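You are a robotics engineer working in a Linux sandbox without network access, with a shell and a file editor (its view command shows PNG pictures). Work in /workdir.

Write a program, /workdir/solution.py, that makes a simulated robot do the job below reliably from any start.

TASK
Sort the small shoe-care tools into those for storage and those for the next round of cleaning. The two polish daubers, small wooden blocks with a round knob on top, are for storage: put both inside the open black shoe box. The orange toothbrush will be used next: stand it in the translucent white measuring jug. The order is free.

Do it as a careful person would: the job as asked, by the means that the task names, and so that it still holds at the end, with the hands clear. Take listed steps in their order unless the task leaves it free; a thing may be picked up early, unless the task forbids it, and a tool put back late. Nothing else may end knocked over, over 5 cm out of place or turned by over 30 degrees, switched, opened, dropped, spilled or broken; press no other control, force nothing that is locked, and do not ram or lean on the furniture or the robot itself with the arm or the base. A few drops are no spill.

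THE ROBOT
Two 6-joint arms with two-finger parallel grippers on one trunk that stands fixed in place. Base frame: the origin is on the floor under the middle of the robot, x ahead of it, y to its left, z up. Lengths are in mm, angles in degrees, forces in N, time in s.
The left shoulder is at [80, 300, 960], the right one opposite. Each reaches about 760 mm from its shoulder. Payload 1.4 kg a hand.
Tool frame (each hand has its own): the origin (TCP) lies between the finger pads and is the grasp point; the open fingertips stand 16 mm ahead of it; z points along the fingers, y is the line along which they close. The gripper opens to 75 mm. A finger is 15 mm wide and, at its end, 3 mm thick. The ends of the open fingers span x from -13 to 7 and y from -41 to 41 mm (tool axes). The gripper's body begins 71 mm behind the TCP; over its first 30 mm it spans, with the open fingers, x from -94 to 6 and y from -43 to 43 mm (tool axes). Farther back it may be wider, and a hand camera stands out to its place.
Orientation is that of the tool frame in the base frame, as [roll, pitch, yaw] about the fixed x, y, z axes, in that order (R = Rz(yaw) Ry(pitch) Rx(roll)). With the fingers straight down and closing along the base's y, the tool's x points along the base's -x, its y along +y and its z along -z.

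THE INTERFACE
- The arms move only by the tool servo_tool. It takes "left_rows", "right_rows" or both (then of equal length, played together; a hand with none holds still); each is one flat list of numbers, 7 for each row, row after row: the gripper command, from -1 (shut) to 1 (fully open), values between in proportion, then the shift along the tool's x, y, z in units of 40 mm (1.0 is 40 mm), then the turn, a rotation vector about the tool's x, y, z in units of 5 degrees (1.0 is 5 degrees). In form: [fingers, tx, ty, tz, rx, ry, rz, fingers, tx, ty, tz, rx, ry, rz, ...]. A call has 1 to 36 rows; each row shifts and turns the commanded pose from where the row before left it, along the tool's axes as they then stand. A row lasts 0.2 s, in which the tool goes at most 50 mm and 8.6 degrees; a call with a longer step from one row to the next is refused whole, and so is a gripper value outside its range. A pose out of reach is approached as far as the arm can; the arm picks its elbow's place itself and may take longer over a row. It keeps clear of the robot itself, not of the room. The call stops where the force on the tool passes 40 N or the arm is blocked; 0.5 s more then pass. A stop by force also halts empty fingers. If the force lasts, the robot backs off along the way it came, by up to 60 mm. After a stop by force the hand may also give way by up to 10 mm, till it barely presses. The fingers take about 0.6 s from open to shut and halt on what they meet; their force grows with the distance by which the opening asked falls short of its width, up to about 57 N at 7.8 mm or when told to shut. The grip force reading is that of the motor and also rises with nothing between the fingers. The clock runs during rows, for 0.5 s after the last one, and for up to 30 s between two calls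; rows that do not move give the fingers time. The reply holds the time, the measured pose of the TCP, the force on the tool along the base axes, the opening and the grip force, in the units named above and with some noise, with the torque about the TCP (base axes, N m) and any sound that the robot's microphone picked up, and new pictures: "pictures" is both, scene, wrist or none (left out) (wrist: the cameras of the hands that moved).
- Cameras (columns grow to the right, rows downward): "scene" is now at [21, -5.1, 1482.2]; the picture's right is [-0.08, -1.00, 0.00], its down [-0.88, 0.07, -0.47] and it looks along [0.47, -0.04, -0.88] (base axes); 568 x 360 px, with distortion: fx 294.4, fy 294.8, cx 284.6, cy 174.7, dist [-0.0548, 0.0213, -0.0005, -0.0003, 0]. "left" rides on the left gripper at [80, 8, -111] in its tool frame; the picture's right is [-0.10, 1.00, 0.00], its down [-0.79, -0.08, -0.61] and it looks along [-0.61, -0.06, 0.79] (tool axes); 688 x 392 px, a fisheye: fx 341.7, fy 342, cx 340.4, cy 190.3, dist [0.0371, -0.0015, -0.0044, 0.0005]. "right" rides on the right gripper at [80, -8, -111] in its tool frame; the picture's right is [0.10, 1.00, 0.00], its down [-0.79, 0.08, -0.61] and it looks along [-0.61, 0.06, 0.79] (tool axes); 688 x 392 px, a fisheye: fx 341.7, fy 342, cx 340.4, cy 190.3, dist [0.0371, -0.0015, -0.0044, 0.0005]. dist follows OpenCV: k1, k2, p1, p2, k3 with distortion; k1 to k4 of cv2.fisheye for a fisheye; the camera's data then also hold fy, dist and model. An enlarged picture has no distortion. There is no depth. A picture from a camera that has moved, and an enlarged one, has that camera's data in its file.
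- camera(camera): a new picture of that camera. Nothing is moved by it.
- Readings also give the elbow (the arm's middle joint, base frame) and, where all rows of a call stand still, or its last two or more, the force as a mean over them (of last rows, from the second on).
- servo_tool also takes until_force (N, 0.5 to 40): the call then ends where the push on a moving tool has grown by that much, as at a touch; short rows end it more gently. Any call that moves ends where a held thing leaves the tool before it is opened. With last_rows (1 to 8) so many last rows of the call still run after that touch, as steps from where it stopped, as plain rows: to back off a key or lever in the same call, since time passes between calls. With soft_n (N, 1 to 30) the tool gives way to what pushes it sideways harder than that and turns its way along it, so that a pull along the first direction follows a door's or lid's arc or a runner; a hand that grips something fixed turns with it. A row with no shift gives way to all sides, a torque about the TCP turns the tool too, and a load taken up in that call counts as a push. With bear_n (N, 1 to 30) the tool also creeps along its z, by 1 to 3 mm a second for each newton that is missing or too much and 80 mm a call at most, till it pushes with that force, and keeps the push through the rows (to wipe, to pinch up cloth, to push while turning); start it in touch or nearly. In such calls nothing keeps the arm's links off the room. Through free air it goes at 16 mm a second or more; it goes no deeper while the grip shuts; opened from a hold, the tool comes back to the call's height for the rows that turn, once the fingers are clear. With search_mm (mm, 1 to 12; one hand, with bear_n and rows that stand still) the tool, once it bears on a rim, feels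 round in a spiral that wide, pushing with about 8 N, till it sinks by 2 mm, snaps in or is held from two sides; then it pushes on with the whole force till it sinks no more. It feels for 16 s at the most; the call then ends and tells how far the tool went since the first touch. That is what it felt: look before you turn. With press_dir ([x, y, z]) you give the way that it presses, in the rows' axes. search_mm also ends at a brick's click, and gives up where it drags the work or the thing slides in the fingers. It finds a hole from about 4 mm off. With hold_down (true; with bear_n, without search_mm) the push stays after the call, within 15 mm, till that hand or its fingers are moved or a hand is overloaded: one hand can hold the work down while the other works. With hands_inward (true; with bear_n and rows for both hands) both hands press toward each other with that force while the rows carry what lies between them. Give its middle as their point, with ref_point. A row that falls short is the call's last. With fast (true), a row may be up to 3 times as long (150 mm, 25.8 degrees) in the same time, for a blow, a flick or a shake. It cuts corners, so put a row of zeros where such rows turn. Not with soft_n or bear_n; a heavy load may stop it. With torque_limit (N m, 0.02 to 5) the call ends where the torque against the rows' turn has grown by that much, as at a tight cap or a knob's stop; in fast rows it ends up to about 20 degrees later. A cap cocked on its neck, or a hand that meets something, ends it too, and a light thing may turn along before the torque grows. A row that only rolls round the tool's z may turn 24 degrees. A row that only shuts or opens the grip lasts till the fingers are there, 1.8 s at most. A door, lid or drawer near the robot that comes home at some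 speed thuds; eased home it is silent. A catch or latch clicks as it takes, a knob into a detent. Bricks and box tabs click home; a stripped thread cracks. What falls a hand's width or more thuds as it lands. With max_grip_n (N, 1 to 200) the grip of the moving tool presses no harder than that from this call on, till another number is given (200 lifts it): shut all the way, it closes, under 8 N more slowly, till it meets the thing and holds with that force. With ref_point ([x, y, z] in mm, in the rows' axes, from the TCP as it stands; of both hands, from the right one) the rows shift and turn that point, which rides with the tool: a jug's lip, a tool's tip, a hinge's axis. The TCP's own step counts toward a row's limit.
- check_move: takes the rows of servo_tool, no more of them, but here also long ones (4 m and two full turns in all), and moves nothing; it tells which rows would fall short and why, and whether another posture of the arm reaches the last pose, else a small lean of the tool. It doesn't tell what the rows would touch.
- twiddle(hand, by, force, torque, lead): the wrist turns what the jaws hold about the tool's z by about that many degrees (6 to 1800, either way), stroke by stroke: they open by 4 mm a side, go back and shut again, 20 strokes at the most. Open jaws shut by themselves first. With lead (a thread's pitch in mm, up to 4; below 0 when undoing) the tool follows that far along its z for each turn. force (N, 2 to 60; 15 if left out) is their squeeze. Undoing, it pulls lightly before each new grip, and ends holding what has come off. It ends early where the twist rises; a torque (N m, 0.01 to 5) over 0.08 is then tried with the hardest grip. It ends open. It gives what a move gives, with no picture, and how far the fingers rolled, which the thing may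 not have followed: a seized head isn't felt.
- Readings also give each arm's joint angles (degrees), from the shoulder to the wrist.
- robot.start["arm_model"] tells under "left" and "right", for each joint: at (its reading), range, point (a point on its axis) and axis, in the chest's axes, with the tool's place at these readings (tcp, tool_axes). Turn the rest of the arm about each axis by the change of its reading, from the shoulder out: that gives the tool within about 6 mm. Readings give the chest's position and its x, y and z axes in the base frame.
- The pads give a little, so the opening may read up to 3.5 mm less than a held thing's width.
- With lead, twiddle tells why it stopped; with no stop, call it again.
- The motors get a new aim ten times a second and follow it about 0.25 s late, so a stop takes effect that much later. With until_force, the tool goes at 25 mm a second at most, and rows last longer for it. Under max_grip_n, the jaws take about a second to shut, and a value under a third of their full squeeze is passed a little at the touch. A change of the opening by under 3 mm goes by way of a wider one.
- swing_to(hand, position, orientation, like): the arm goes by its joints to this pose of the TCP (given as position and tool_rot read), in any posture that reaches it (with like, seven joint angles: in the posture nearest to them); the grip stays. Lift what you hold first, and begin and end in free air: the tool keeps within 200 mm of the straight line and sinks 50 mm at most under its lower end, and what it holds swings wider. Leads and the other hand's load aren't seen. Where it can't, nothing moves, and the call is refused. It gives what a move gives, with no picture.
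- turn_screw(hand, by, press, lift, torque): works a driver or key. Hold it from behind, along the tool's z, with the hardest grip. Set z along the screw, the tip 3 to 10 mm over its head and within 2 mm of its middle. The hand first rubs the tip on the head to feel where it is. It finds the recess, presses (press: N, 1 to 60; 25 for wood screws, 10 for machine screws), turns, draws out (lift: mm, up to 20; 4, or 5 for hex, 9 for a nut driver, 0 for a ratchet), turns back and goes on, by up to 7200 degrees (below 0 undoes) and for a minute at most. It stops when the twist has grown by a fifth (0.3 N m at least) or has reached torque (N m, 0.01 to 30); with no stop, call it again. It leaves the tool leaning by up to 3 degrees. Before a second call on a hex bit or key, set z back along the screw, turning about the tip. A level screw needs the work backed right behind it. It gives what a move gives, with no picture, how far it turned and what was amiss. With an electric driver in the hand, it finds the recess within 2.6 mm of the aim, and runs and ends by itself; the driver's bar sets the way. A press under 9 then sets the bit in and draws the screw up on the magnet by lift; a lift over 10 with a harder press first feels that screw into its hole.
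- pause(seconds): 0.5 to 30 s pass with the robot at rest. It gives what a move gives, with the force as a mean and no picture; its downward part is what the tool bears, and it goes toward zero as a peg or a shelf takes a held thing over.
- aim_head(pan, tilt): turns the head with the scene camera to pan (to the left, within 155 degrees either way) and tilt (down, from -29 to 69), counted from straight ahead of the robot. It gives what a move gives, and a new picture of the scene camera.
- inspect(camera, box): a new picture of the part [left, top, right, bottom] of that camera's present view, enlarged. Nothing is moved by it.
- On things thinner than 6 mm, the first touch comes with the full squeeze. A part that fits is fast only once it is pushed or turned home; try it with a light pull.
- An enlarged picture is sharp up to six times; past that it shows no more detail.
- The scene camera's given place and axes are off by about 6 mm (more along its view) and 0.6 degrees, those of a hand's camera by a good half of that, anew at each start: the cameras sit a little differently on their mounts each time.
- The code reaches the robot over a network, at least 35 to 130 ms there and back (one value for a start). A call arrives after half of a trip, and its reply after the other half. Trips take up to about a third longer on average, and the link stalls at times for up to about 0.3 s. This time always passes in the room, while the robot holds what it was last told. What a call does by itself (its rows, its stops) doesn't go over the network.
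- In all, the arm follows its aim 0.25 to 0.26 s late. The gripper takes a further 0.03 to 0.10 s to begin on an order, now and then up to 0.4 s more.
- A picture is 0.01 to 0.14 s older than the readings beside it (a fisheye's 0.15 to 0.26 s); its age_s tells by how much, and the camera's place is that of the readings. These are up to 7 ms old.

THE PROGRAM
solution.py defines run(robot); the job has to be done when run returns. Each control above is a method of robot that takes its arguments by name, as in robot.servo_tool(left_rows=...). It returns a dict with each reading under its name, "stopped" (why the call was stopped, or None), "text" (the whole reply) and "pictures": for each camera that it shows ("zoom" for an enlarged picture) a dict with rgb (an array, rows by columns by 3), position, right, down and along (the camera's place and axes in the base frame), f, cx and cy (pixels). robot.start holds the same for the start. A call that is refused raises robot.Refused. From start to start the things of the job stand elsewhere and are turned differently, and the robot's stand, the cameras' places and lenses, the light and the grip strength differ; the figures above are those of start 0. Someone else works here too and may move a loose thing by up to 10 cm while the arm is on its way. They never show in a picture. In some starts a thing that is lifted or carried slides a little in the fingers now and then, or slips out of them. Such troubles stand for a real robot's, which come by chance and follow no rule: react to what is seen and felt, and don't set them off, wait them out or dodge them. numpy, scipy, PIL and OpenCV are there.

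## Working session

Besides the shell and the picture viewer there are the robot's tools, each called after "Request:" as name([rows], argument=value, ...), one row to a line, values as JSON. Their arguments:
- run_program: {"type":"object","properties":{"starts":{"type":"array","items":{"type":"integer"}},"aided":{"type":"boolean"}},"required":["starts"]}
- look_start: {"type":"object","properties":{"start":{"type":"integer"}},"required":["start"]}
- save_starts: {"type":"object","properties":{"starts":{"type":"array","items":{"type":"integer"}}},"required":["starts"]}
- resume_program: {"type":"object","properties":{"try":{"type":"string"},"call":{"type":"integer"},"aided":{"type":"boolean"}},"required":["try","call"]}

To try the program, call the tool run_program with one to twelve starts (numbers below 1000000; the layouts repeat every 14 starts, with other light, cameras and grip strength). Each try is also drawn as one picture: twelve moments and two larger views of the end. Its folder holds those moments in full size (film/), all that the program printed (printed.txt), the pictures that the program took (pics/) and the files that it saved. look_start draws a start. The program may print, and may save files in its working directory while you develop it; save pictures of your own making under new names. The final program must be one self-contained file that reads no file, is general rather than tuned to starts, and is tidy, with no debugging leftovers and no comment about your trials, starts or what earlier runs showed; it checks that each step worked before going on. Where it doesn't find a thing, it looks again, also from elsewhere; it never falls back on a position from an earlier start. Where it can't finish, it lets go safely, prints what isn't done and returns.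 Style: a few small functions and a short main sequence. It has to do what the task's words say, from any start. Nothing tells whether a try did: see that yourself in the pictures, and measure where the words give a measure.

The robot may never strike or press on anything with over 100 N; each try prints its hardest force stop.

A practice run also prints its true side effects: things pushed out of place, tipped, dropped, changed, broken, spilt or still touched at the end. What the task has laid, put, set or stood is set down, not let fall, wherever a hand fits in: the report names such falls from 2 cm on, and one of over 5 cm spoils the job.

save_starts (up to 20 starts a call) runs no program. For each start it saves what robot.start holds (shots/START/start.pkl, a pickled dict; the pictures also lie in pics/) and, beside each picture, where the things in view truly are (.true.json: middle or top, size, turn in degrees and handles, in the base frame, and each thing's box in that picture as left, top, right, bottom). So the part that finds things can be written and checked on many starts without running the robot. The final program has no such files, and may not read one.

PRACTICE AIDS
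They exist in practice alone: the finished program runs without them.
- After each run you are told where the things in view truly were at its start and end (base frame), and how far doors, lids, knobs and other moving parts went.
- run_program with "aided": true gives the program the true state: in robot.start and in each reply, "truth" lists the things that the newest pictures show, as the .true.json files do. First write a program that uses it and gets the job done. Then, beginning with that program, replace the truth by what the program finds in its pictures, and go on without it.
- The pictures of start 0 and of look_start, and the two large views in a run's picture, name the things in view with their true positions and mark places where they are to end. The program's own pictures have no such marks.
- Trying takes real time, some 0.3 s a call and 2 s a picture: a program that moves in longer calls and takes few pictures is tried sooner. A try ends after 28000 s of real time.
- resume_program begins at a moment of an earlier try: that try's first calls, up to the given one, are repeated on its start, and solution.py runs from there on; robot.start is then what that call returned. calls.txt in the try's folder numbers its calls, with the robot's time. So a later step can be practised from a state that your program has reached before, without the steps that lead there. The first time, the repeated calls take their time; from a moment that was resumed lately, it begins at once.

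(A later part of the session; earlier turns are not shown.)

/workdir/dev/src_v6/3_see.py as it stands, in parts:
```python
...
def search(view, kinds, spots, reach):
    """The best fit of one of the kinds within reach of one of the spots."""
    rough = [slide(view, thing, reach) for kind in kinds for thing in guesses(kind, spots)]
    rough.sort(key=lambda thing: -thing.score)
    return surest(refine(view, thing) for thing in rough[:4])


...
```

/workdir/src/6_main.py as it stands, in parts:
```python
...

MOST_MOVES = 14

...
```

Request:
run_program(starts=[308,309,310,311,312,313,314,315,316,317,318,319])

```text
start 308: the program ran to its end; ended at 239 s after 127 calls; force stops 0; side effects: none; picture: runs/074_start308/film.png
truly, at the start (base frame, mm): black polish dauber middle [464.0, -1.0, 790.0], turned -83.0 degrees; shoe box middle [584.0, 243.0, 808.0], turned -79.0 degrees; brown polish dauber middle [686.0, 21.0, 790.0], turned 33.0 degrees; toothbrush middle [518.0, -98.0, 758.0], turned 29.0 degrees; measuring jug middle [553.0, -283.0, 822.0], turned 172.0 degrees; box lid middle [560.0, 620.0, 768.0], turned -90.0 degrees; wooden shoe brush middle [765.0, -335.0, 767.0], turned -32.0 degrees; front box flap middle [730.0, 485.0, 954.0], turned to 0.1 degrees (shut -245.0, open 0.0); scrubber handle middle [761.0, -171.0, 803.0], turned to 14.9 degrees (shut 0.0, open 80.0); white scrubber middle [828.0, -205.0, 778.0], turned -27.0 degrees
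truly, at the end (base frame, mm): black polish dauber middle [569.0, 233.0, 794.0], turned 28.0 degrees; shoe box middle [584.0, 243.0, 808.0], turned -79.0 degrees; brown polish dauber middle [590.0, 320.0, 794.0], turned 106.0 degrees; toothbrush middle [579.0, -303.0, 842.0], turned -69.0 degrees; measuring jug middle [553.0, -283.0, 822.0], turned 172.0 degrees; front box flap middle [730.0, 485.0, 954.0], turned to 0.1 degrees (shut -245.0, open 0.0)
truly, parts that move: front box flap turns from -245 (shut) to 0 (open) degrees: 0.1 at the start, 0.1 to 0.1 on the way, 0.1 at the end; scrubber handle turns from 0 (shut) to 80 (open) degrees: 14.9 at the start, 14.9 to 14.9 on the way, 14.9 at the end; right box flap turns from -255 (shut) to 0 (open) degrees: 0.1 at the start, 0.1 to 0.1 on the way, 0.1 at the end
ld27 ld18 rt*18 rt21 Done: both daubers are in the box and the toothbrush stands in the jug.

start 309: the program ran to its end; ended at 205 s after 123 calls; force stops 0; side effects: none; picture: runs/074_start309/film.png
truly, at the start (base frame, mm): black polish dauber middle [475.0, 112.0, 790.0], turned -171.0 degrees; shoe box middle [528.0, 371.0, 808.0], turned 80.0 degrees; brown polish dauber middle [626.0, 121.0, 790.0], turned -107.0 degrees; toothbrush middle [528.0, -21.0, 758.0], turned -174.0 degrees; measuring jug middle [540.0, -249.0, 822.0], turned 179.0 degrees; wooden shoe brush middle [765.0, -235.0, 767.0], turned -32.0 degrees; scrubber handle middle [761.0, -71.0, 803.0], turned to 14.9 degrees (shut 0.0, open 80.0); front box flap middle [730.0, 585.0, 954.0], turned to 0.1 degrees (shut -245.0, open 0.0)
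truly, at the end (base frame, mm): black polish dauber middle [490.0, 354.0, 794.0], turned -86.0 degrees; shoe box middle [528.0, 371.0, 808.0], turned 80.0 degrees; brown polish dauber middle [539.0, 420.0, 794.0], turned -55.0 degrees; toothbrush middle [562.0, -265.0, 840.0], turned -73.0 degrees; measuring jug middle [540.0, -249.0, 822.0], turned 179.0 degrees
truly, parts that move: scrubber handle turns from 0 (shut) to 80 (open) degrees: 14.9 at the start, 14.9 to 14.9 on the way, 14.9 at the end; front box flap turns from -245 (shut) to 0 (open) degrees: 0.1 at the start, 0.1 to 0.1 on the way, 0.1 at the end; right box flap turns from -255 (shut) to 0 (open) degrees: 0.1 at the start, 0.1 to 0.1 on the way, 0.1 at the end
ld26 ld27 rt15   sight [59, -49, 1] 0.47
  take False gap 36.0
The toothbrush wasn't picked up.
  lower False dz 15 gap 36.0
rt15 Done: both daubers are in the box and the toothbrush stands in the jug.

start 310: the program ran to its end; ended at 182 s after 104 calls; force stops 0; side effects: none; picture: runs/074_start310/film.png
truly, at the start (base frame, mm): black polish dauber middle [501.0, 69.0, 790.0], turned 166.0 degrees; shoe box middle [593.0, 280.0, 808.0], turned 80.0 degrees; brown polish dauber middle [705.0, -9.0, 790.0], turned -170.0 degrees; toothbrush middle [586.0, -97.0, 758.0], turned 162.0 degrees; measuring jug middle [523.0, -284.0, 822.0], turned 141.0 degrees; wooden shoe brush middle [765.0, -285.0, 767.0], turned -32.0 degrees; scrubber handle middle [761.0, -121.0, 803.0], turned to 14.9 degrees (shut 0.0, open 80.0); front box flap middle [730.0, 535.0, 954.0], turned to 0.1 degrees (shut -245.0, open 0.0); box lid middle [560.0, 670.0, 768.0], turned -90.0 degrees
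truly, at the end (base frame, mm): black polish dauber middle [537.0, 258.0, 794.0], turned -72.0 degrees; shoe box middle [593.0, 280.0, 808.0], turned 80.0 degrees; brown polish dauber middle [636.0, 285.0, 794.0], turned -93.0 degrees; toothbrush middle [540.0, -280.0, 839.0], turned 91.0 degrees; measuring jug middle [523.0, -284.0, 822.0], turned 141.0 degrees; front box flap middle [730.0, 535.0, 954.0], turned to 0.1 degrees (shut -245.0, open 0.0)
truly, parts that move: scrubber handle turns from 0 (shut) to 80 (open) degrees: 14.9 at the start, 14.9 to 14.9 on the way, 14.9 at the end; front box flap turns from -245 (shut) to 0 (open) degrees: 0.1 at the start, 0.1 to 0.1 on the way, 0.1 at the end; right box flap turns from -255 (shut) to 0 (open) degrees: 0.1 at the start, 0.1 to 0.1 on the way, 0.1 at the end
ld26 ld17 S too[587, -105]/161:0.97 B dau[639, 279]/45:0.66 dauL[553, 264]/16:0.63 J 0
rt15 S B dau[639, 284]/18:0.70 dauL[555, 267]/22:0.66 J 1
Done: both daubers are in the box and the toothbrush stands in the jug.

start 311: the program ran to its end; ended at 255 s after 137 calls; force stops 0; side effects: none; picture: runs/074_start311/film.png
truly, at the start (base frame, mm): black polish dauber middle [560.0, 116.0, 790.0], turned -59.0 degrees; shoe box middle [565.0, 282.0, 808.0], turned -1.0 degrees; brown polish dauber middle [664.0, 122.0, 790.0], turned -35.0 degrees; toothbrush middle [615.0, -18.0, 758.0], turned 1.0 degrees; measuring jug middle [481.0, -236.0, 822.0], turned 126.0 degrees; wooden shoe brush middle [715.0, -235.0, 767.0], turned -32.0 degrees; scrubber handle middle [711.0, -71.0, 803.0], turned to 14.9 degrees (shut 0.0, open 80.0); front box flap middle [680.0, 585.0, 954.0], turned to 0.1 degrees (shut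 -245.0, open 0.0); white scrubber middle [778.0, -105.0, 778.0], turned -27.0 degrees; scrubber pad middle [771.0, -101.0, 759.0]; box lid middle [510.0, 720.0, 768.0], turned -90.0 degrees
truly, at the end (base frame, mm): black polish dauber middle [502.0, 293.0, 794.0], turned -89.0 degrees; shoe box middle [565.0, 282.0, 808.0], turned -1.0 degrees; brown polish dauber middle [624.0, 284.0, 794.0], turned -51.0 degrees; toothbrush middle [509.0, -251.0, 841.0], turned -11.0 degrees; measuring jug middle [482.0, -236.0, 822.0], turned 126.0 degrees; front box flap middle [680.0, 585.0, 954.0], turned to 0.1 degrees (shut -245.0, open 0.0)
truly, parts that move: scrubber handle turns from 0 (shut) to 80 (open) degrees: 14.9 at the start, 14.9 to 14.9 on the way, 14.9 at the end; front box flap turns from -245 (shut) to 0 (open) degrees: 0.1 at the start, 0.1 to 0.1 on the way, 0.1 at the end; right box flap turns from -255 (shut) to 0 (open) degrees: 0.1 at the start, 0.1 to 0.1 on the way, 0.1 at the end
ld22 ld23 rt*14 rt21 Done: both daubers are in the box and the toothbrush stands in the jug.

start 312: the program ran to its end; ended at 202 s after 119 calls; force stops 0; side effects: none; picture: runs/074_start312/film.png
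truly, at the start (base frame, mm): black polish dauber middle [471.0, 78.0, 790.0], turned 126.0 degrees; shoe box middle [473.0, 325.0, 808.0], turned -94.0 degrees; brown polish dauber middle [637.0, 167.0, 790.0], turned -88.0 degrees; toothbrush middle [470.0, -29.0, 758.0], turned 153.0 degrees; measuring jug middle [470.0, -252.0, 822.0], turned 13.0 degrees; front box flap middle [680.0, 535.0, 954.0], turned to 0.1 degrees (shut -245.0, open 0.0); box lid middle [510.0, 670.0, 768.0], turned -90.0 degrees; charging lead plug middle [795.0, 331.0, 753.0], turned 165.0 degrees; wooden shoe brush middle [715.0, -285.0, 767.0], turned -32.0 degrees
truly, at the end (base frame, mm): black polish dauber middle [472.0, 298.0, 794.0], turned 159.0 degrees; shoe box middle [473.0, 325.0, 808.0], turned -94.0 degrees; brown polish dauber middle [480.0, 368.0, 794.0], turned -18.0 degrees; toothbrush middle [460.0, -250.0, 835.0], turned 80.0 degrees; measuring jug middle [470.0, -252.0, 822.0], turned 13.0 degrees; front box flap middle [680.0, 535.0, 954.0], turned to 0.1 degrees (shut -245.0, open 0.0)
truly, parts that move: front box flap turns from -245 (shut) to 0 (open) degrees: 0.1 at the start, 0.1 to 0.1 on the way, 0.1 at the end; right box flap turns from -255 (shut) to 0 (open) degrees: 0.1 at the start, 0.1 to 0.1 on the way, 0.1 at the end; scrubber handle turns from 0 (shut) to 80 (open) degrees: 14.9 at the start, 14.9 to 14.9 on the way, 14.9 at the end
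ld18 ld27 rt22   line_up False [433, -272, 755]
  check True
Done: both daubers are in the box and the toothbrush stands in the jug.

start 313: the program ran to its end; ended at 251 s after 127 calls; force stops 0; side effects: none; picture: runs/074_start313/film.png
truly, at the start (base frame, mm): black polish dauber middle [534.0, 20.0, 790.0], turned -6.0 degrees; shoe box middle [592.0, 226.0, 808.0], turned -6.0 degrees; brown polish dauber middle [695.0, 71.0, 790.0], turned 52.0 degrees; toothbrush middle [516.0, -33.0, 758.0], turned 6.0 degrees; measuring jug middle [566.0, -191.0, 822.0], turned 65.0 degrees; wooden shoe brush middle [765.0, -285.0, 767.0], turned -32.0 degrees; front box flap middle [730.0, 535.0, 954.0], turned to 0.1 degrees (shut -245.0, open 0.0); scrubber handle middle [761.0, -121.0, 803.0], turned to 14.9 degrees (shut 0.0, open 80.0); box lid middle [560.0, 670.0, 768.0], turned -90.0 degrees
truly, at the end (base frame, mm): black polish dauber middle [571.0, 226.0, 794.0], turned -49.0 degrees; shoe box middle [592.0, 226.0, 808.0], turned -6.0 degrees; brown polish dauber middle [682.0, 211.0, 794.0], turned 17.0 degrees; toothbrush middle [574.0, -190.0, 841.0], turned 39.0 degrees; measuring jug middle [566.0, -190.0, 822.0], turned 66.0 degrees; front box flap middle [730.0, 535.0, 954.0], turned to 0.1 degrees (shut -245.0, open 0.0)
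truly, parts that move: front box flap turns from -245 (shut) to 0 (open) degrees: 0.1 at the start, 0.1 to 0.1 on the way, 0.1 at the end; scrubber handle turns from 0 (shut) to 80 (open) degrees: 14.9 at the start, 14.9 to 14.9 on the way, 14.9 at the end; right box flap turns from -255 (shut) to 0 (open) degrees: 0.1 at the start, 0.1 to 0.1 on the way, 0.1 at the end
ld27 ld10 rt*10 rt19 Done: both daubers are in the box and the toothbrush stands in the jug.

start 314: the program ran to its end; ended at 301 s after 164 calls; force stops 0; side effects: none; picture: runs/074_start314/film.png
truly, at the start (base frame, mm): black polish dauber middle [444.0, 24.0, 790.0], turned -87.0 degrees; shoe box middle [567.0, 227.0, 808.0], turned 89.0 degrees; brown polish dauber middle [651.0, 26.0, 790.0], turned 21.0 degrees; toothbrush middle [560.0, -90.0, 758.0], turned -19.0 degrees; measuring jug middle [521.0, -251.0, 822.0], turned 33.0 degrees; wooden shoe brush middle [715.0, -335.0, 767.0], turned -32.0 degrees; front box flap middle [680.0, 485.0, 954.0], turned to 0.1 degrees (shut -245.0, open 0.0); scrubber handle middle [711.0, -171.0, 803.0], turned to 14.9 degrees (shut 0.0, open 80.0); box lid middle [510.0, 620.0, 768.0], turned -90.0 degrees; white scrubber middle [778.0, -205.0, 778.0], turned -27.0 degrees; scrubber pad middle [771.0, -201.0, 759.0]
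truly, at the end (base frame, mm): black polish dauber middle [564.0, 223.0, 794.0], turned -148.0 degrees; shoe box middle [567.0, 227.0, 808.0], turned 89.0 degrees; brown polish dauber middle [565.0, 289.0, 794.0], turned 90.0 degrees; toothbrush middle [526.0, -275.0, 842.0], turned -23.0 degrees; measuring jug middle [521.0, -251.0, 822.0], turned 33.0 degrees; front box flap middle [680.0, 485.0, 954.0], turned to 0.1 degrees (shut -245.0, open 0.0); box lid middle [510.0, 620.0, 768.0], turned -90.0 degrees
truly, parts that move: front box flap turns from -245 (shut) to 0 (open) degrees: 0.1 at the start, 0.1 to 0.1 on the way, 0.1 at the end; scrubber handle turns from 0 (shut) to 80 (open) degrees: 14.9 at the start, 14.9 to 14.9 on the way, 14.9 at the end; right box flap turns from -255 (shut) to 0 (open) degrees: 0.1 at the start, 0.1 to 0.1 on the way, 0.1 at the end
ld26 rt*17 rt22 rd*16 ld26 Done: both daubers are in the box and the toothbrush stands in the jug.

start 315: the program ran to its end; ended at 231 s after 136 calls; force stops 0; side effects: none; picture: runs/074_start315/film.png
truly, at the start (base frame, mm): black polish dauber middle [624.0, -47.0, 790.0], turned -54.0 degrees; shoe box middle [610.0, 240.0, 808.0], turned -90.0 degrees; brown polish dauber middle [683.0, 44.0, 790.0], turned 102.0 degrees; toothbrush middle [526.0, -87.0, 758.0], turned -73.0 degrees; measuring jug middle [581.0, -378.0, 822.0], turned -21.0 degrees; box lid middle [610.0, 620.0, 768.0], turned -90.0 degrees; wooden shoe brush middle [815.0, -335.0, 767.0], turned -32.0 degrees; front box flap middle [780.0, 485.0, 954.0], turned to 0.1 degrees (shut -245.0, open 0.0); scrubber handle middle [811.0, -171.0, 803.0], turned to 14.9 degrees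 (shut 0.0, open 80.0)
truly, at the end (base frame, mm): black polish dauber middle [646.0, 168.0, 794.0], turned -104.0 degrees; shoe box middle [610.0, 240.0, 808.0], turned -90.0 degrees; brown polish dauber middle [655.0, 266.0, 794.0], turned 177.0 degrees; toothbrush middle [567.0, -389.0, 840.0], turned -84.0 degrees; measuring jug middle [581.0, -378.0, 822.0], turned -21.0 degrees
truly, parts that move: front box flap turns from -245 (shut) to 0 (open) degrees: 0.1 at the start, 0.1 to 0.1 on the way, 0.1 at the end; scrubber handle turns from 0 (shut) to 80 (open) degrees: 14.9 at the start, 14.9 to 14.9 on the way, 14.9 at the end; right box flap turns from -255 (shut) to 0 (open) degrees: 0.1 at the start, 0.1 to 0.1 on the way, 0.1 at the end
ld23 rt19 rd*4   sight [-11, 4, 19] 0.59
ld20 Done: both daubers are in the box and the toothbrush stands in the jug.

start 316: the program ran to its end; ended at 259 s after 148 calls; force stops 0; side effects: none; picture: runs/074_start316/film.png
truly, at the start (base frame, mm): black polish dauber middle [644.0, -36.0, 790.0], turned 156.0 degrees; shoe box middle [512.0, 261.0, 808.0], turned -91.0 degrees; brown polish dauber middle [664.0, 31.0, 790.0], turned 67.0 degrees; toothbrush middle [512.0, -102.0, 758.0], turned 26.0 degrees; measuring jug middle [518.0, -357.0, 822.0], turned -43.0 degrees; box lid middle [560.0, 620.0, 768.0], turned -90.0 degrees; front box flap middle [730.0, 485.0, 954.0], turned to 0.1 degrees (shut -245.0, open 0.0); wooden shoe brush middle [765.0, -335.0, 767.0], turned -32.0 degrees; scrubber handle middle [761.0, -171.0, 803.0], turned to 14.9 degrees (shut 0.0, open 80.0)
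truly, at the end (base frame, mm): black polish dauber middle [511.0, 297.0, 794.0], turned -107.0 degrees; shoe box middle [509.0, 264.0, 808.0], turned -91.0 degrees; brown polish dauber middle [521.0, 208.0, 794.0], turned -15.0 degrees; toothbrush middle [525.0, -340.0, 841.0], turned 22.0 degrees; measuring jug middle [518.0, -357.0, 822.0], turned -43.0 degrees; front box flap middle [730.0, 485.0, 954.0], turned to 0.1 degrees (shut -245.0, open 0.0)
truly, parts that move: front box flap turns from -245 (shut) to 0 (open) degrees: 0.1 at the start, 0.1 to 0.1 on the way, 0.1 at the end; scrubber handle turns from 0 (shut) to 80 (open) degrees: 14.9 at the start, 14.9 to 14.9 on the way, 14.9 at the end; right box flap turns from -255 (shut) to 0 (open) degrees: 0.1 at the start, 0.1 to 0.1 on the way, 0.1 at the end
ld16 ld23 rt*22 rt22 Done: both daubers are in the box and the toothbrush stands in the jug.

start 317: the program ran to its end; ended at 255 s after 144 calls; force stops 0; side effects: none; picture: runs/074_start317/film.png
truly, at the start (base frame, mm): black polish dauber middle [571.0, -10.0, 790.0], turned -91.0 degrees; shoe box middle [530.0, 310.0, 808.0], turned -76.0 degrees; brown polish dauber middle [646.0, 7.0, 790.0], turned 162.0 degrees; toothbrush middle [518.0, 19.0, 758.0], turned -91.0 degrees; measuring jug middle [524.0, -312.0, 822.0], turned -83.0 degrees; wooden shoe brush middle [715.0, -285.0, 767.0], turned -32.0 degrees; scrubber handle middle [711.0, -121.0, 803.0], turned to 14.9 degrees (shut 0.0, open 80.0); front box flap middle [680.0, 535.0, 954.0], turned to 0.1 degrees (shut -245.0, open 0.0); box lid middle [510.0, 670.0, 768.0], turned -90.0 degrees; white scrubber middle [778.0, -155.0, 778.0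], turned -27.0 degrees; scrubber pad middle [771.0, -151.0, 759.0]; charging lead plug middle [795.0, 331.0, 753.0], turned 165.0 degrees
truly, at the end (base frame, mm): black polish dauber middle [555.0, 264.0, 794.0], turned -134.0 degrees; shoe box middle [530.0, 310.0, 808.0], turned -76.0 degrees; brown polish dauber middle [545.0, 350.0, 794.0], turned -91.0 degrees; toothbrush middle [537.0, -294.0, 839.0], turned 7.0 degrees; measuring jug middle [524.0, -312.0, 822.0], turned -83.0 degrees; front box flap middle [680.0, 535.0, 954.0], turned to 0.1 degrees (shut -245.0, open 0.0)
truly, parts that move: scrubber handle turns from 0 (shut) to 80 (open) degrees: 14.9 at the start, 14.9 to 14.9 on the way, 14.9 at the end; front box flap turns from -245 (shut) to 0 (open) degrees: 0.1 at the start, 0.1 to 0.1 on the way, 0.1 at the end; right box flap turns from -255 (shut) to 0 (open) degrees: 0.1 at the start, 0.1 to 0.1 on the way, 0.1 at the end
ld26 ld24 rt21   sight [-2, 2, 0] 0.09
  take False gap 35.9
The toothbrush wasn't picked up.
  lower False dz 25 gap 35.9
rt15   sight [-8, 9, -4] 0.46
  sight [1, 6, -1] 0.46
Stopped: stopped in row 13 (right hand): the held thing left the tool; the commanded pose is now the measured one
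   stop: r  the held thing left the tool;  [471, -55, 892] gap 0.0
  take False gap 0.0
The toothbrush wasn't picked up.
  lower False dz 105 gap 0.0
rt22 Done: both daubers are in the box and the toothbrush stands in the jug.

start 318: the program ran to its end; ended at 301 s after 163 calls; force stops 0; side effects: none; picture: runs/074_start318/film.png
truly, at the start (base frame, mm): black polish dauber middle [579.0, 125.0, 790.0], turned -84.0 degrees; shoe box middle [560.0, 340.0, 808.0], turned -90.0 degrees; brown polish dauber middle [701.0, 137.0, 790.0], turned -11.0 degrees; toothbrush middle [561.0, 41.0, 758.0], turned -1.0 degrees; measuring jug middle [640.0, -79.0, 822.0], turned 3.0 degrees; wooden shoe brush middle [765.0, -235.0, 767.0], turned -32.0 degrees; scrubber handle middle [761.0, -71.0, 803.0], turned to 14.9 degrees (shut 0.0, open 80.0); front box flap middle [730.0, 585.0, 954.0], turned to 0.1 degrees (shut -245.0, open 0.0)
truly, at the end (base frame, mm): black polish dauber middle [577.0, 269.0, 794.0], turned 163.0 degrees; shoe box middle [560.0, 340.0, 808.0], turned -90.0 degrees; brown polish dauber middle [560.0, 392.0, 794.0], turned 29.0 degrees; toothbrush middle [638.0, -86.0, 839.0], turned -21.0 degrees; measuring jug middle [640.0, -79.0, 822.0], turned 3.0 degrees; front box flap middle [730.0, 585.0, 954.0], turned to 0.1 degrees (shut -245.0, open 0.0)
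truly, parts that move: scrubber handle turns from 0 (shut) to 80 (open) degrees: 14.9 at the start, 14.9 to 14.9 on the way, 14.9 at the end; front box flap turns from -245 (shut) to 0 (open) degrees: 0.1 at the start, 0.1 to 0.1 on the way, 0.1 at the end; right box flap turns from -255 (shut) to 0 (open) degrees: 0.1 at the start, 0.1 to 0.1 on the way, 0.1 at the end
ld24 lt*21 rt22   sight [31, -56, -2] 0.78
  take False gap 36.0
The toothbrush wasn't picked up.
  lower False dz 17 gap 36.0
rt22   line_up False [597, -72, 755]
  check True
  line_up False [597, -72, 755]
ld12 Done: both daubers are in the box and the toothbrush stands in the jug.

start 319: the program ran to its end; ended at 251 s after 136 calls; force stops 0; side effects: none; picture: runs/074_start319/film.png
truly, at the start (base frame, mm): black polish dauber middle [566.0, 12.0, 790.0], turned -155.0 degrees; shoe box middle [557.0, 267.0, 808.0], turned 67.0 degrees; brown polish dauber middle [649.0, -25.0, 790.0], turned -19.0 degrees; toothbrush middle [628.0, -101.0, 758.0], turned -166.0 degrees; measuring jug middle [558.0, -351.0, 822.0], turned -123.0 degrees; box lid middle [560.0, 620.0, 768.0], turned -90.0 degrees; front box flap middle [730.0, 485.0, 954.0], turned to 0.1 degrees (shut -245.0, open 0.0); wooden shoe brush middle [765.0, -335.0, 767.0], turned -32.0 degrees; scrubber handle middle [761.0, -171.0, 803.0], turned to 14.9 degrees (shut 0.0, open 80.0); white scrubber middle [828.0, -205.0, 778.0], turned -27.0 degrees
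truly, at the end (base frame, mm): black polish dauber middle [525.0, 180.0, 794.0], turned 84.0 degrees; shoe box middle [557.0, 267.0, 808.0], turned 67.0 degrees; brown polish dauber middle [617.0, 323.0, 794.0], turned 37.0 degrees; toothbrush middle [559.0, -355.0, 841.0], turned -69.0 degrees; measuring jug middle [557.0, -347.0, 822.0], turned -116.0 degrees; front box flap middle [730.0, 485.0, 954.0], turned to 0.1 degrees (shut -245.0, open 0.0)
truly, parts that move: front box flap turns from -245 (shut) to 0 (open) degrees: 0.1 at the start, 0.1 to 0.1 on the way, 0.1 at the end; scrubber handle turns from 0 (shut) to 80 (open) degrees: 14.9 at the start, 14.9 to 14.9 on the way, 14.9 at the end; right box flap turns from -255 (shut) to 0 (open) degrees: 0.1 at the start, 0.1 to 0.1 on the way, 0.1 at the end
ld25 ld18 rt15   take False gap 0.0
The toothbrush wasn't picked up.
  lower False dz 117 gap 0.0
rt15   sight [-37, -25, -3] 0.76
Done: both daubers are in the box and the toothbrush stands in the jug.
```

```bash
cd /workdir; python3 - <<'E'
import glob,re,numpy as np
for pat in ('runs/074_*/trace.txt','runs/05[0-9]_*/trace.txt'):
  for which in ('box','jug'):
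    own=[];fk=[]
    for f in glob.glob(pat):
        for l in open(f):
            m=re.match(r'\s*UND (\w+) \[(-?\d+), (-?\d+)\] ([\d.-]+) open ([\d.]+) fakes (.*)',l)
            if m and m[1]==which:
                own.append((np.hypot(int(m[2]),int(m[3])),float(m[4]),float(m[5])))
                for t in m[6].split():
                    a,b=t.split(':'); fk.append((float(a),float(b),float(m[5])))
    if not own: continue
    own=np.array(own);fk=np.array(fk)
    print(pat,which,len(own),'false alarms',((own[:,0]>20)&(own[:,1]>.45)).sum(),'| fakes found',round(((fk[:,0]<25)&(fk[:,1]>.45)).mean(),2),'when open>.5',round(((fk[:,0]<25)&(fk[:,1]>.45))[fk[:,2]>.5].mean(),2))
E
grep -n "survey\| M \|lower\|take\|line_up" runs/074_start316/trace.txt | cut -c1-170; echo; sed -n '/ M r too/,$p' runs/074_start319/trace.txt | cut -c1-150 | grep -v UND | head -70
```

```text
runs/074_*/trace.txt box 95 false alarms 0 | fakes found 0.69 when open>.5 0.95
runs/074_*/trace.txt jug 95 false alarms 0 | fakes found 0.8 when open>.5 0.97
runs/05[0-9]_*/trace.txt box 185 false alarms 0 | fakes found 0.6 when open>.5 0.85
runs/05[0-9]_*/trace.txt jug 185 false alarms 0 | fakes found 0.79 when open>.5 0.98
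5:survey sho[507, 267]/88:0.93 mea[512, -348]/-41:0.94 too[506, -95]/26:0.92 dau[656, 38]/66:0.93 dau[637, -29]/158:0.88 inbox injug 0 edge 450.0 offset [0, 0, 0]
6: M l dau -> box Q16 tilt 42 aslant 0.0
34:  take True gap 22.1
43:  lower True dz -8 gap 22.1
48:survey sho[516, 257]/88:0.91 mea[523, -360]/-41:0.95 too[518, -108]/26:0.91 dau[649, -41]/-23:0.89 inbox dau[532, 204]/66:0.73 injug 0 edge 446.0 offset [11, -12, 0]
49: M l dau -> box Q23 tilt 57 aslant 0.0
65:  take True gap 22.5
75:  lower True dz 6 gap 22.5
80:survey sho[516, 251]/88:0.90 mea[525, -368]/-44:0.94 too[519, -114]/26:0.91 inbox dau[534, 199]/-27:0.76 dau[523, 287]/-43:0.75 injug 0 edge 450.0 offset [13, -18, 0]
81: M r too -> [581, -240] Q22 tilt 0 aslant 0.0
102:  take True gap 13.8
112:  lower True dz -2 gap 13.9
117:survey sho[514, 253]/88:0.90 mea[521, -365]/-41:0.95 too[539, -165]/120:0.94 inbox dau[530, 200]/151:0.75 dau[519, 290]/18:0.74 injug 0 edge 442.0 offset [9, -17, 0]
118: M r too -> jug Q22 tilt 24 aslant 0.0
136:  take True gap 7.9
142:  line_up True [479, -354, 755]
147:  lower True dz -11 gap 7.9
152:survey sho[516, 255]/88:0.91 mea[526, -364]/-41:0.93 inbox dau[532, 202]/16:0.77 dau[521, 290]/131:0.74 injug 1 edge 462.0 offset [12, -15, 0]

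 M r too -> jug Q15 tilt 44 aslant 0.0
   r 14   t 120.5 at [548, -128, 922] gap 36.0 F [-3, 0, -1] want [546, -126, 914] sp 122 
   r 2   t 121.5 at [549, -126, 920] gap 36.0 F [0, 0, 2] want [547, -127, 917] sp 125 
   r 7   t 125.0 at [546, -127, 805] gap 36.0 F [0, 0, 2] want [546, -126, 805] sp 151 
  sight [-9, 4, 8] 0.93
   r 2   t 127.9 at [542, -123, 802] gap 36.0 F [2, 0, 2] want [542, -121, 808] sp 153 
   r 2   t 128.9 at [541, -121, 802] gap 36.0 F [-4, -2, 1] want [542, -122, 805] sp 151 
   r 2   t 129.9 at [540, -121, 802] gap 36.0 F [0, 0, -1] want [542, -121, 805] sp 151 
   r 2   t 131.0 at [540, -122, 802] gap 36.0 F [-2, -1, -2] want [541, -121, 805] sp 150 
   r 2   t 132.1 at [542, -121, 806] gap 36.0 F [-1, 0, -2] want [541, -121, 805] sp 149 
  sight [-8, -3, 6] 0.93
   r 3   t 134.9 at [535, -123, 813] gap 36.0 F [6, 2, -2] want [534, -124, 813] sp 160 
   r 5   t 136.6 at [567, -114, 805] gap 36.0 F [-1, 0, 1] want [566, -116, 793] sp 131 
   r 2   t 137.6 at [568, -114, 801] gap 36.0 F [2, 2, 1] want [566, -115, 798] sp 135 
   r 2   t 138.6 at [567, -117, 796] gap 36.0 F [1, 1, 2] want [567, -115, 796] sp 136 
   r 20 bear  t 143.3 at [568, -117, 771] gap 36.0 F [-6, -2, 8] 
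   r 1   t 144.3 at [568, -114, 771] gap 16.0 F [-5, -1, 6] 
   r 2   t 145.3 at [568, -114, 771] gap 16.0 F [-4, 0, 7] 
   r 20 bear  t 150.0 at [568, -114, 771] gap 16.0 F [-5, -2, 8] 
   r 1   t 151.0 at [570, -114, 771] gap 8.5 F [-4, -1, 6] 
   r 2   t 152.0 at [570, -114, 771] gap 8.5 F [-3, -1, 6] 
   r 10   t 154.7 at [564, -117, 922] gap 0.0 F [-1, -1, -3] want [566, -116, 950] sp 86 
  lift False aside [0, 0, 26]
  take False gap 0.0
  lower False dz 117 gap 0.0
   r 1   t 155.8 at [564, -118, 924] gap 36.0 F [4, 1, -1] 
   r 2   t 156.8 at [564, -118, 924] gap 36.0 F [0, 0, -2] 
   r 10   t 159.5 at [561, -118, 1080] gap 36.0 F [-10, -5, -7] want [564, -118, 1068] sp 12 
   r 12   t 162.5 at [372, -381, 1119] gap 36.0 F [4, 0, 3] want [370, -380, 1120] sp 80 
survey sho[560, 257]/66:0.79 mea[564, -351]/-122:0.94 too[598, -115]/-167:0.96 inbox dau[534, 175]/45:0.79 dau[629, 319]/79:0.72 injug 0 edge 446.0 of
 M r too -> jug Q15 tilt 44 aslant 0.0
   r 13   t 171.9 at [508, -134, 920] gap 36.0 F [-1, -1, 2] want [510, -135, 914] sp 154 
   r 7   t 175.3 at [514, -134, 805] gap 36.0 F [0, 1, 2] want [510, -135, 805] sp 151 
   r 2   t 176.4 at [509, -135, 800] gap 36.0 F [2, 1, 0] want [512, -134, 805] sp 152 
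   r 2   t 177.4 at [509, -136, 801] gap 36.0 F [2, 1, -2] want [510, -135, 803] sp 152 
   r 2   t 178.4 at [508, -135, 800] gap 36.0 F [0, -1, -2] want [510, -135, 803] sp 152 
   r 2   t 179.5 at [509, -134, 802] gap 36.0 F [0, 0, -2] want [509, -135, 803] sp 152 
  sight [-37, -25, -3] 0.76
   r 5   t 183.2 at [480, -157, 798] gap 36.0 F [2, 2, -2] want [479, -158, 796] sp 124 
  sight [-7, 0, 5] 0.75
   r 2   t 186.3 at [473, -160, 801] gap 36.0 F [3, 2, -1] want [472, -158, 801] sp 120 
   r 5   t 188.0 at [503, -151, 789] gap 36.0 F [-4, 0, 1] want [504, -151, 781] sp 141 
   r 2   t 189.1 at [504, -150, 785] gap 36.0 F [0, 0, 2] want [504, -151, 784] sp 138 
   r 2   t 190.2 at [506, -150, 784] gap 36.0 F [-2, 0, 2] want [504, -151, 783] sp 139 
   r 2   t 191.2 at [507, -150, 785] gap 36.0 F [-1, 1, 2] want [504, -151, 783] sp 138 
   r 2   t 192.2 at [506, -150, 782] gap 36.0 F [0, 0, 2] want [505, -151, 783] sp 137 
   r 20 bear  t 196.8 at [505, -150, 771] gap 36.0 F [-5, -1, 8] 
   r 1   t 197.9 at [507, -149, 771] gap 16.0 F [-3, 0, 5] 
   r 2   t 198.9 at [507, -149, 771] gap 16.0 F [-3, -1, 6] 
   r 20 bear  t 203.6 at [507, -149, 771] gap 16.0 F [-4, -2, 9] 
   r 1   t 204.8 at [508, -148, 771] gap 8.8 F [-3, -1, 7] 
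   r 2   t 205.8 at [509, -148, 771] gap 8.8 F [-3, -1, 7] 
   r 13   t 209.1 at [560, -152, 910] gap 8.8 F [0, 0, -3] want [564, -151, 938] sp 104 
  lift True aside [60, 0, 26]
  take True gap 8.8
   r 18   t 213.6 at [535, -396, 1068] gap 8.8 F [-3, 1, -3] want [533, -397, 1064] sp 21 
  bring True gap 8.8
  line_up True [545, -306, 754]
   r 13   t 219.7 at [556, -360, 923] gap 8.8 F [-5, -1, 0] want [556, -355, 910] sp 34 
   r 2   t 220.7 at [557, -359, 917] gap 8.8 F [2, 0, 3] want [556, -357, 915] sp 36 
   r 2   t 221.7 at [556, -357, 912] gap 8.8 F [1, 0, 1] want [556, -357, 913] sp 37 
   r 20 bear  t 226.4 at [557, -357, 882] gap 8.8 F [5, 0, 6] 
  lower True dz -10 gap 8.8
   r 1   t 227.9 at [558, -358, 884] gap 35.8 F [-2, 0, -1] 
   r 2   t 228.9 at [558, -358, 884] gap 35.8 F [-4, -1, 0] 
   r 11   t 231.8 at [562, -381, 1030] gap 35.8 F [6, 1, 0] want [563, -383, 1054] sp 12 
   r 21   t 236.6 at [372, -379, 1126] gap 35.8 F [5, -1, 5] want [370, -380, 1120] sp 80 
  lookout [543, -361, 822] ('right', [491, -347, 1025])
   r 16   t 244.9 at [490, -348, 1030] gap 35.8 F [-2, 0, -1] want [491, -347, 1025] sp 30 
   r 16   t 250.5 at [371, -380, 1118] gap 35.8 F [5, 1, 6] want [370, -380, 1120] sp 80 
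```

```bash
cd /workdir; python3 - <<'E'
import glob,re,numpy as np,collections
rows=[]
for f in sorted(glob.glob('runs/0[4-7][0-9]_*/trace.txt')):
    L=open(f).read().split('\n'); M=None
    for i,l in enumerate(L):
        if l.startswith(' M '): M=l.split()
        if l.startswith('  lift ') and M:
            k=i-1
            while not re.match(r'\s+[lr] \d+ ',L[k]): k-=1
            g=lambda s: float(re.search(r'gap ([\d.]+)',s)[1])
            j=k-1
            while not re.match(r'\s+[lr] \d+ ',L[j]): j-=1
            z0=int(re.search(r'at \[-?\d+, -?\d+, (\d+)\]',L[j])[1]); z1=int(re.search(r'at \[-?\d+, -?\d+, (\d+)\]',L[k])[1])
            rows.append((f.split('/')[1],M[2],M[4],int(M[M.index('tilt')+1]),float(M[-1]) if 'aslant' in M else 0,g(L[j]),g(L[k]),z0,z1,'True' in l,'STOP' in L[k],L[k].split()[1]))
for kind in ('dau','too'):
    R=[r for r in rows if r[1]==kind]
    print(kind,len(R),'failed',sum(not r[9] for r in R),'dropped',sum(r[6]<1 for r in R))
    for r in R:
        if not r[9]: print('  ',r)
R=[r for r in rows if r[1]=='too']
for lo,hi in ((0,6.5),(6.5,7.5),(7.5,8.3),(8.3,9.5),(9.5,12),(12,20)):
    S=[r for r in R if lo<=r[5]<hi]; print((lo,hi),len(S),sum(r[6]<1 for r in S))
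for lo,hi in ((0,15),(15,30),(30,42),(42,60)):
    S=[r for r in R if lo<=r[3]<hi]; print('tilt',(lo,hi),len(S),sum(r[6]<1 for r in S))
E
grep -h "held thing left" runs/0[3-7]*/printed.txt | grep -o "row [0-9]* ([a-z]*" | sort | uniq -c | sort -k3 -n | tr '\n' ';'
```

```text
dau 147 failed 0 dropped 0
too 121 failed 7 dropped 6
   ('043_start207', 'too', 'jug', 44, 0.0, 6.5, 0.0, 771, 891, False, True, '10')
   ('056_start222', 'too', '[702,', 45, 0.14, 11.6, 0.0, 765, 888, False, False, '9')
   ('056_start222', 'too', 'jug', 44, 0.0, 7.0, 5.7, 764, 895, False, False, '10')
   ('056_start229', 'too', '[503,', 35, -0.28, 11.7, 0.0, 765, 811, False, True, '13')
   ('056_start229', 'too', 'jug', 24, 0.0, 8.1, 0.0, 766, 912, False, True, '10')
   ('074_start317', 'too', 'jug', 44, 0.0, 6.7, 0.0, 766, 892, False, True, '13')
   ('074_start319', 'too', 'jug', 44, 0.0, 8.5, 0.0, 771, 922, False, False, '10')
(0, 6.5) 4 0
(6.5, 7.5) 25 2
(7.5, 8.3) 29 1
(8.3, 9.5) 31 1
(9.5, 12) 10 2
(12, 20) 22 0
tilt (0, 15) 9 0
tilt (15, 30) 63 1
tilt (30, 42) 11 1
tilt (42, 60) 38 4
      1 row 6 (right;      1 row 7 (right;      1 row 9 (right;      7 row 10 (right;      1 row 12 (right;      2 row 13 (right;
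```

```bash
cd /workdir; sed -i 's/^MOST_MOVES = 14/MOST_MOVES = 18/' src/6_main.py; dev/mk.sh; awk 'length>120 {print FILENAME": "FNR}' solution.py; python3 - <<'E'
import ast,re,collections
s=open('solution.py').read(); t=ast.parse(s)
names=[n.name for n in ast.walk(t) if isinstance(n,(ast.FunctionDef,ast.ClassDef))]
for n in t.body:
    if isinstance(n,ast.Assign):
        names+=[x.id for tg in n.targets for x in ast.walk(tg) if isinstance(x,ast.Name)]
    if isinstance(n,(ast.Import,ast.ImportFrom)): names+=[a.asname or a.name for a in n.names]
print('unused',[n for n in names if len(re.findall(r'\b'+n+r'\b',s))<2])
print('dups',[n for n,c in collections.Counter(names).items() if c>1])
print('longest',sorted(((n.end_lineno-n.lineno+1,n.name) for n in ast.walk(t) if isinstance(n,ast.FunctionDef)),reverse=True)[:5])
E
grep -n "open(\|pickle\|truth\|sleep\|TODO\|start [0-9]" solution.py; diff dev/final_v6.py solution.py; rm -rf dev/src_v7; cp -r src dev/src_v7; cp solution.py dev/final_v7.py
```

```text
1252 solution.py
unused ['run', '__post_init__']
dups ['__init__']
longest [(24, 'take_in'), (22, 'sight'), (21, 'rate'), (20, 'slide'), (20, 'plan_detours')]
579a580,581
> SIDE_ON = {hand: shift(500, 150 * side, 1060) @ turn(Z, -60 * side) @ turn(Y, -55) @ DOWN @ turn(Z, -20 * side)
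>            for hand, side in SIDES.items()}  # shows the head what is between the fingers
1069c1071
<         seen = slide(view, home, 115, doubt=.1)
---
>         seen = slide(view, home, 115, doubt=.1, by_edges=home is scene.box)
1130a1133,1140
> def aim_home(scene, move):
>     """Choose the move's place in the box or the jug anew; False, with the old one kept, if there is none."""
>     better = way_home(scene, move.thing, move.grip)
>     if better.quality > LEAST:
>         move.goal, move.entry = better.goal, better.entry
>     return better.quality > LEAST
> 
> 
1138,1139c1148,1149
<     if move.home and (better := way_home(scene, move.thing, move.grip)).quality > LEAST:
<         move.goal, move.entry = better.goal, better.entry
---
>     if move.home:
>         aim_home(scene, move)
1149c1159
<     """Shift the goal by what the head sees the toothbrush hang off its place above the jug."""
---
>     """Shift the goal by what the head sees the toothbrush hang off its place above the jug; False if it is not seen."""
1154a1165,1179
>     return seen.score > SEEN
> 
> 
> def check_grip(head, hand, scene, move):
>     """Show the toothbrush to the head and correct the grip by how it has turned between the pads;
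>     tells whether it is seen and can go into the jug like that."""
>     hand.follow(way_across(scene, move.thing, hand.name, hand.tool, SIDE_ON[hand.name], move.grip))
>     view = head.eye()(WORKPLACE, 620, scene.standing)
>     grips = move.grip @ shift(z=9) @ turn(Y, np.arange(-120, 121, 4)) @ shift(z=-9)
>     scores = [slide(view, Thing(TOOTHBRUSH, pose), 30, doubt=.15, by_edges=True).score
>               for pose in hand.tool @ np.linalg.inv(grips)]
>     if not hand.holding or max(scores) < SEEN - .15:
>         return False
>     move.grip = grips[np.argmax(scores)]
>     return aim_home(scene, move)
1166c1191
< def put(head, hand, scene, move):
---
> def put(head, hand, scene, move, checked=False):
1170,1171c1195,1196
<     if move.home is scene.jug:
<         line_up(head, hand, scene, move)
---
>     if move.home is scene.jug and not line_up(head, hand, scene, move) and not checked:
>         return check_grip(head, hand, scene, move) and put(head, hand, scene, move, checked=True)
1215c1240
< MOST_MOVES = 14
---
> MOST_MOVES = 18
```

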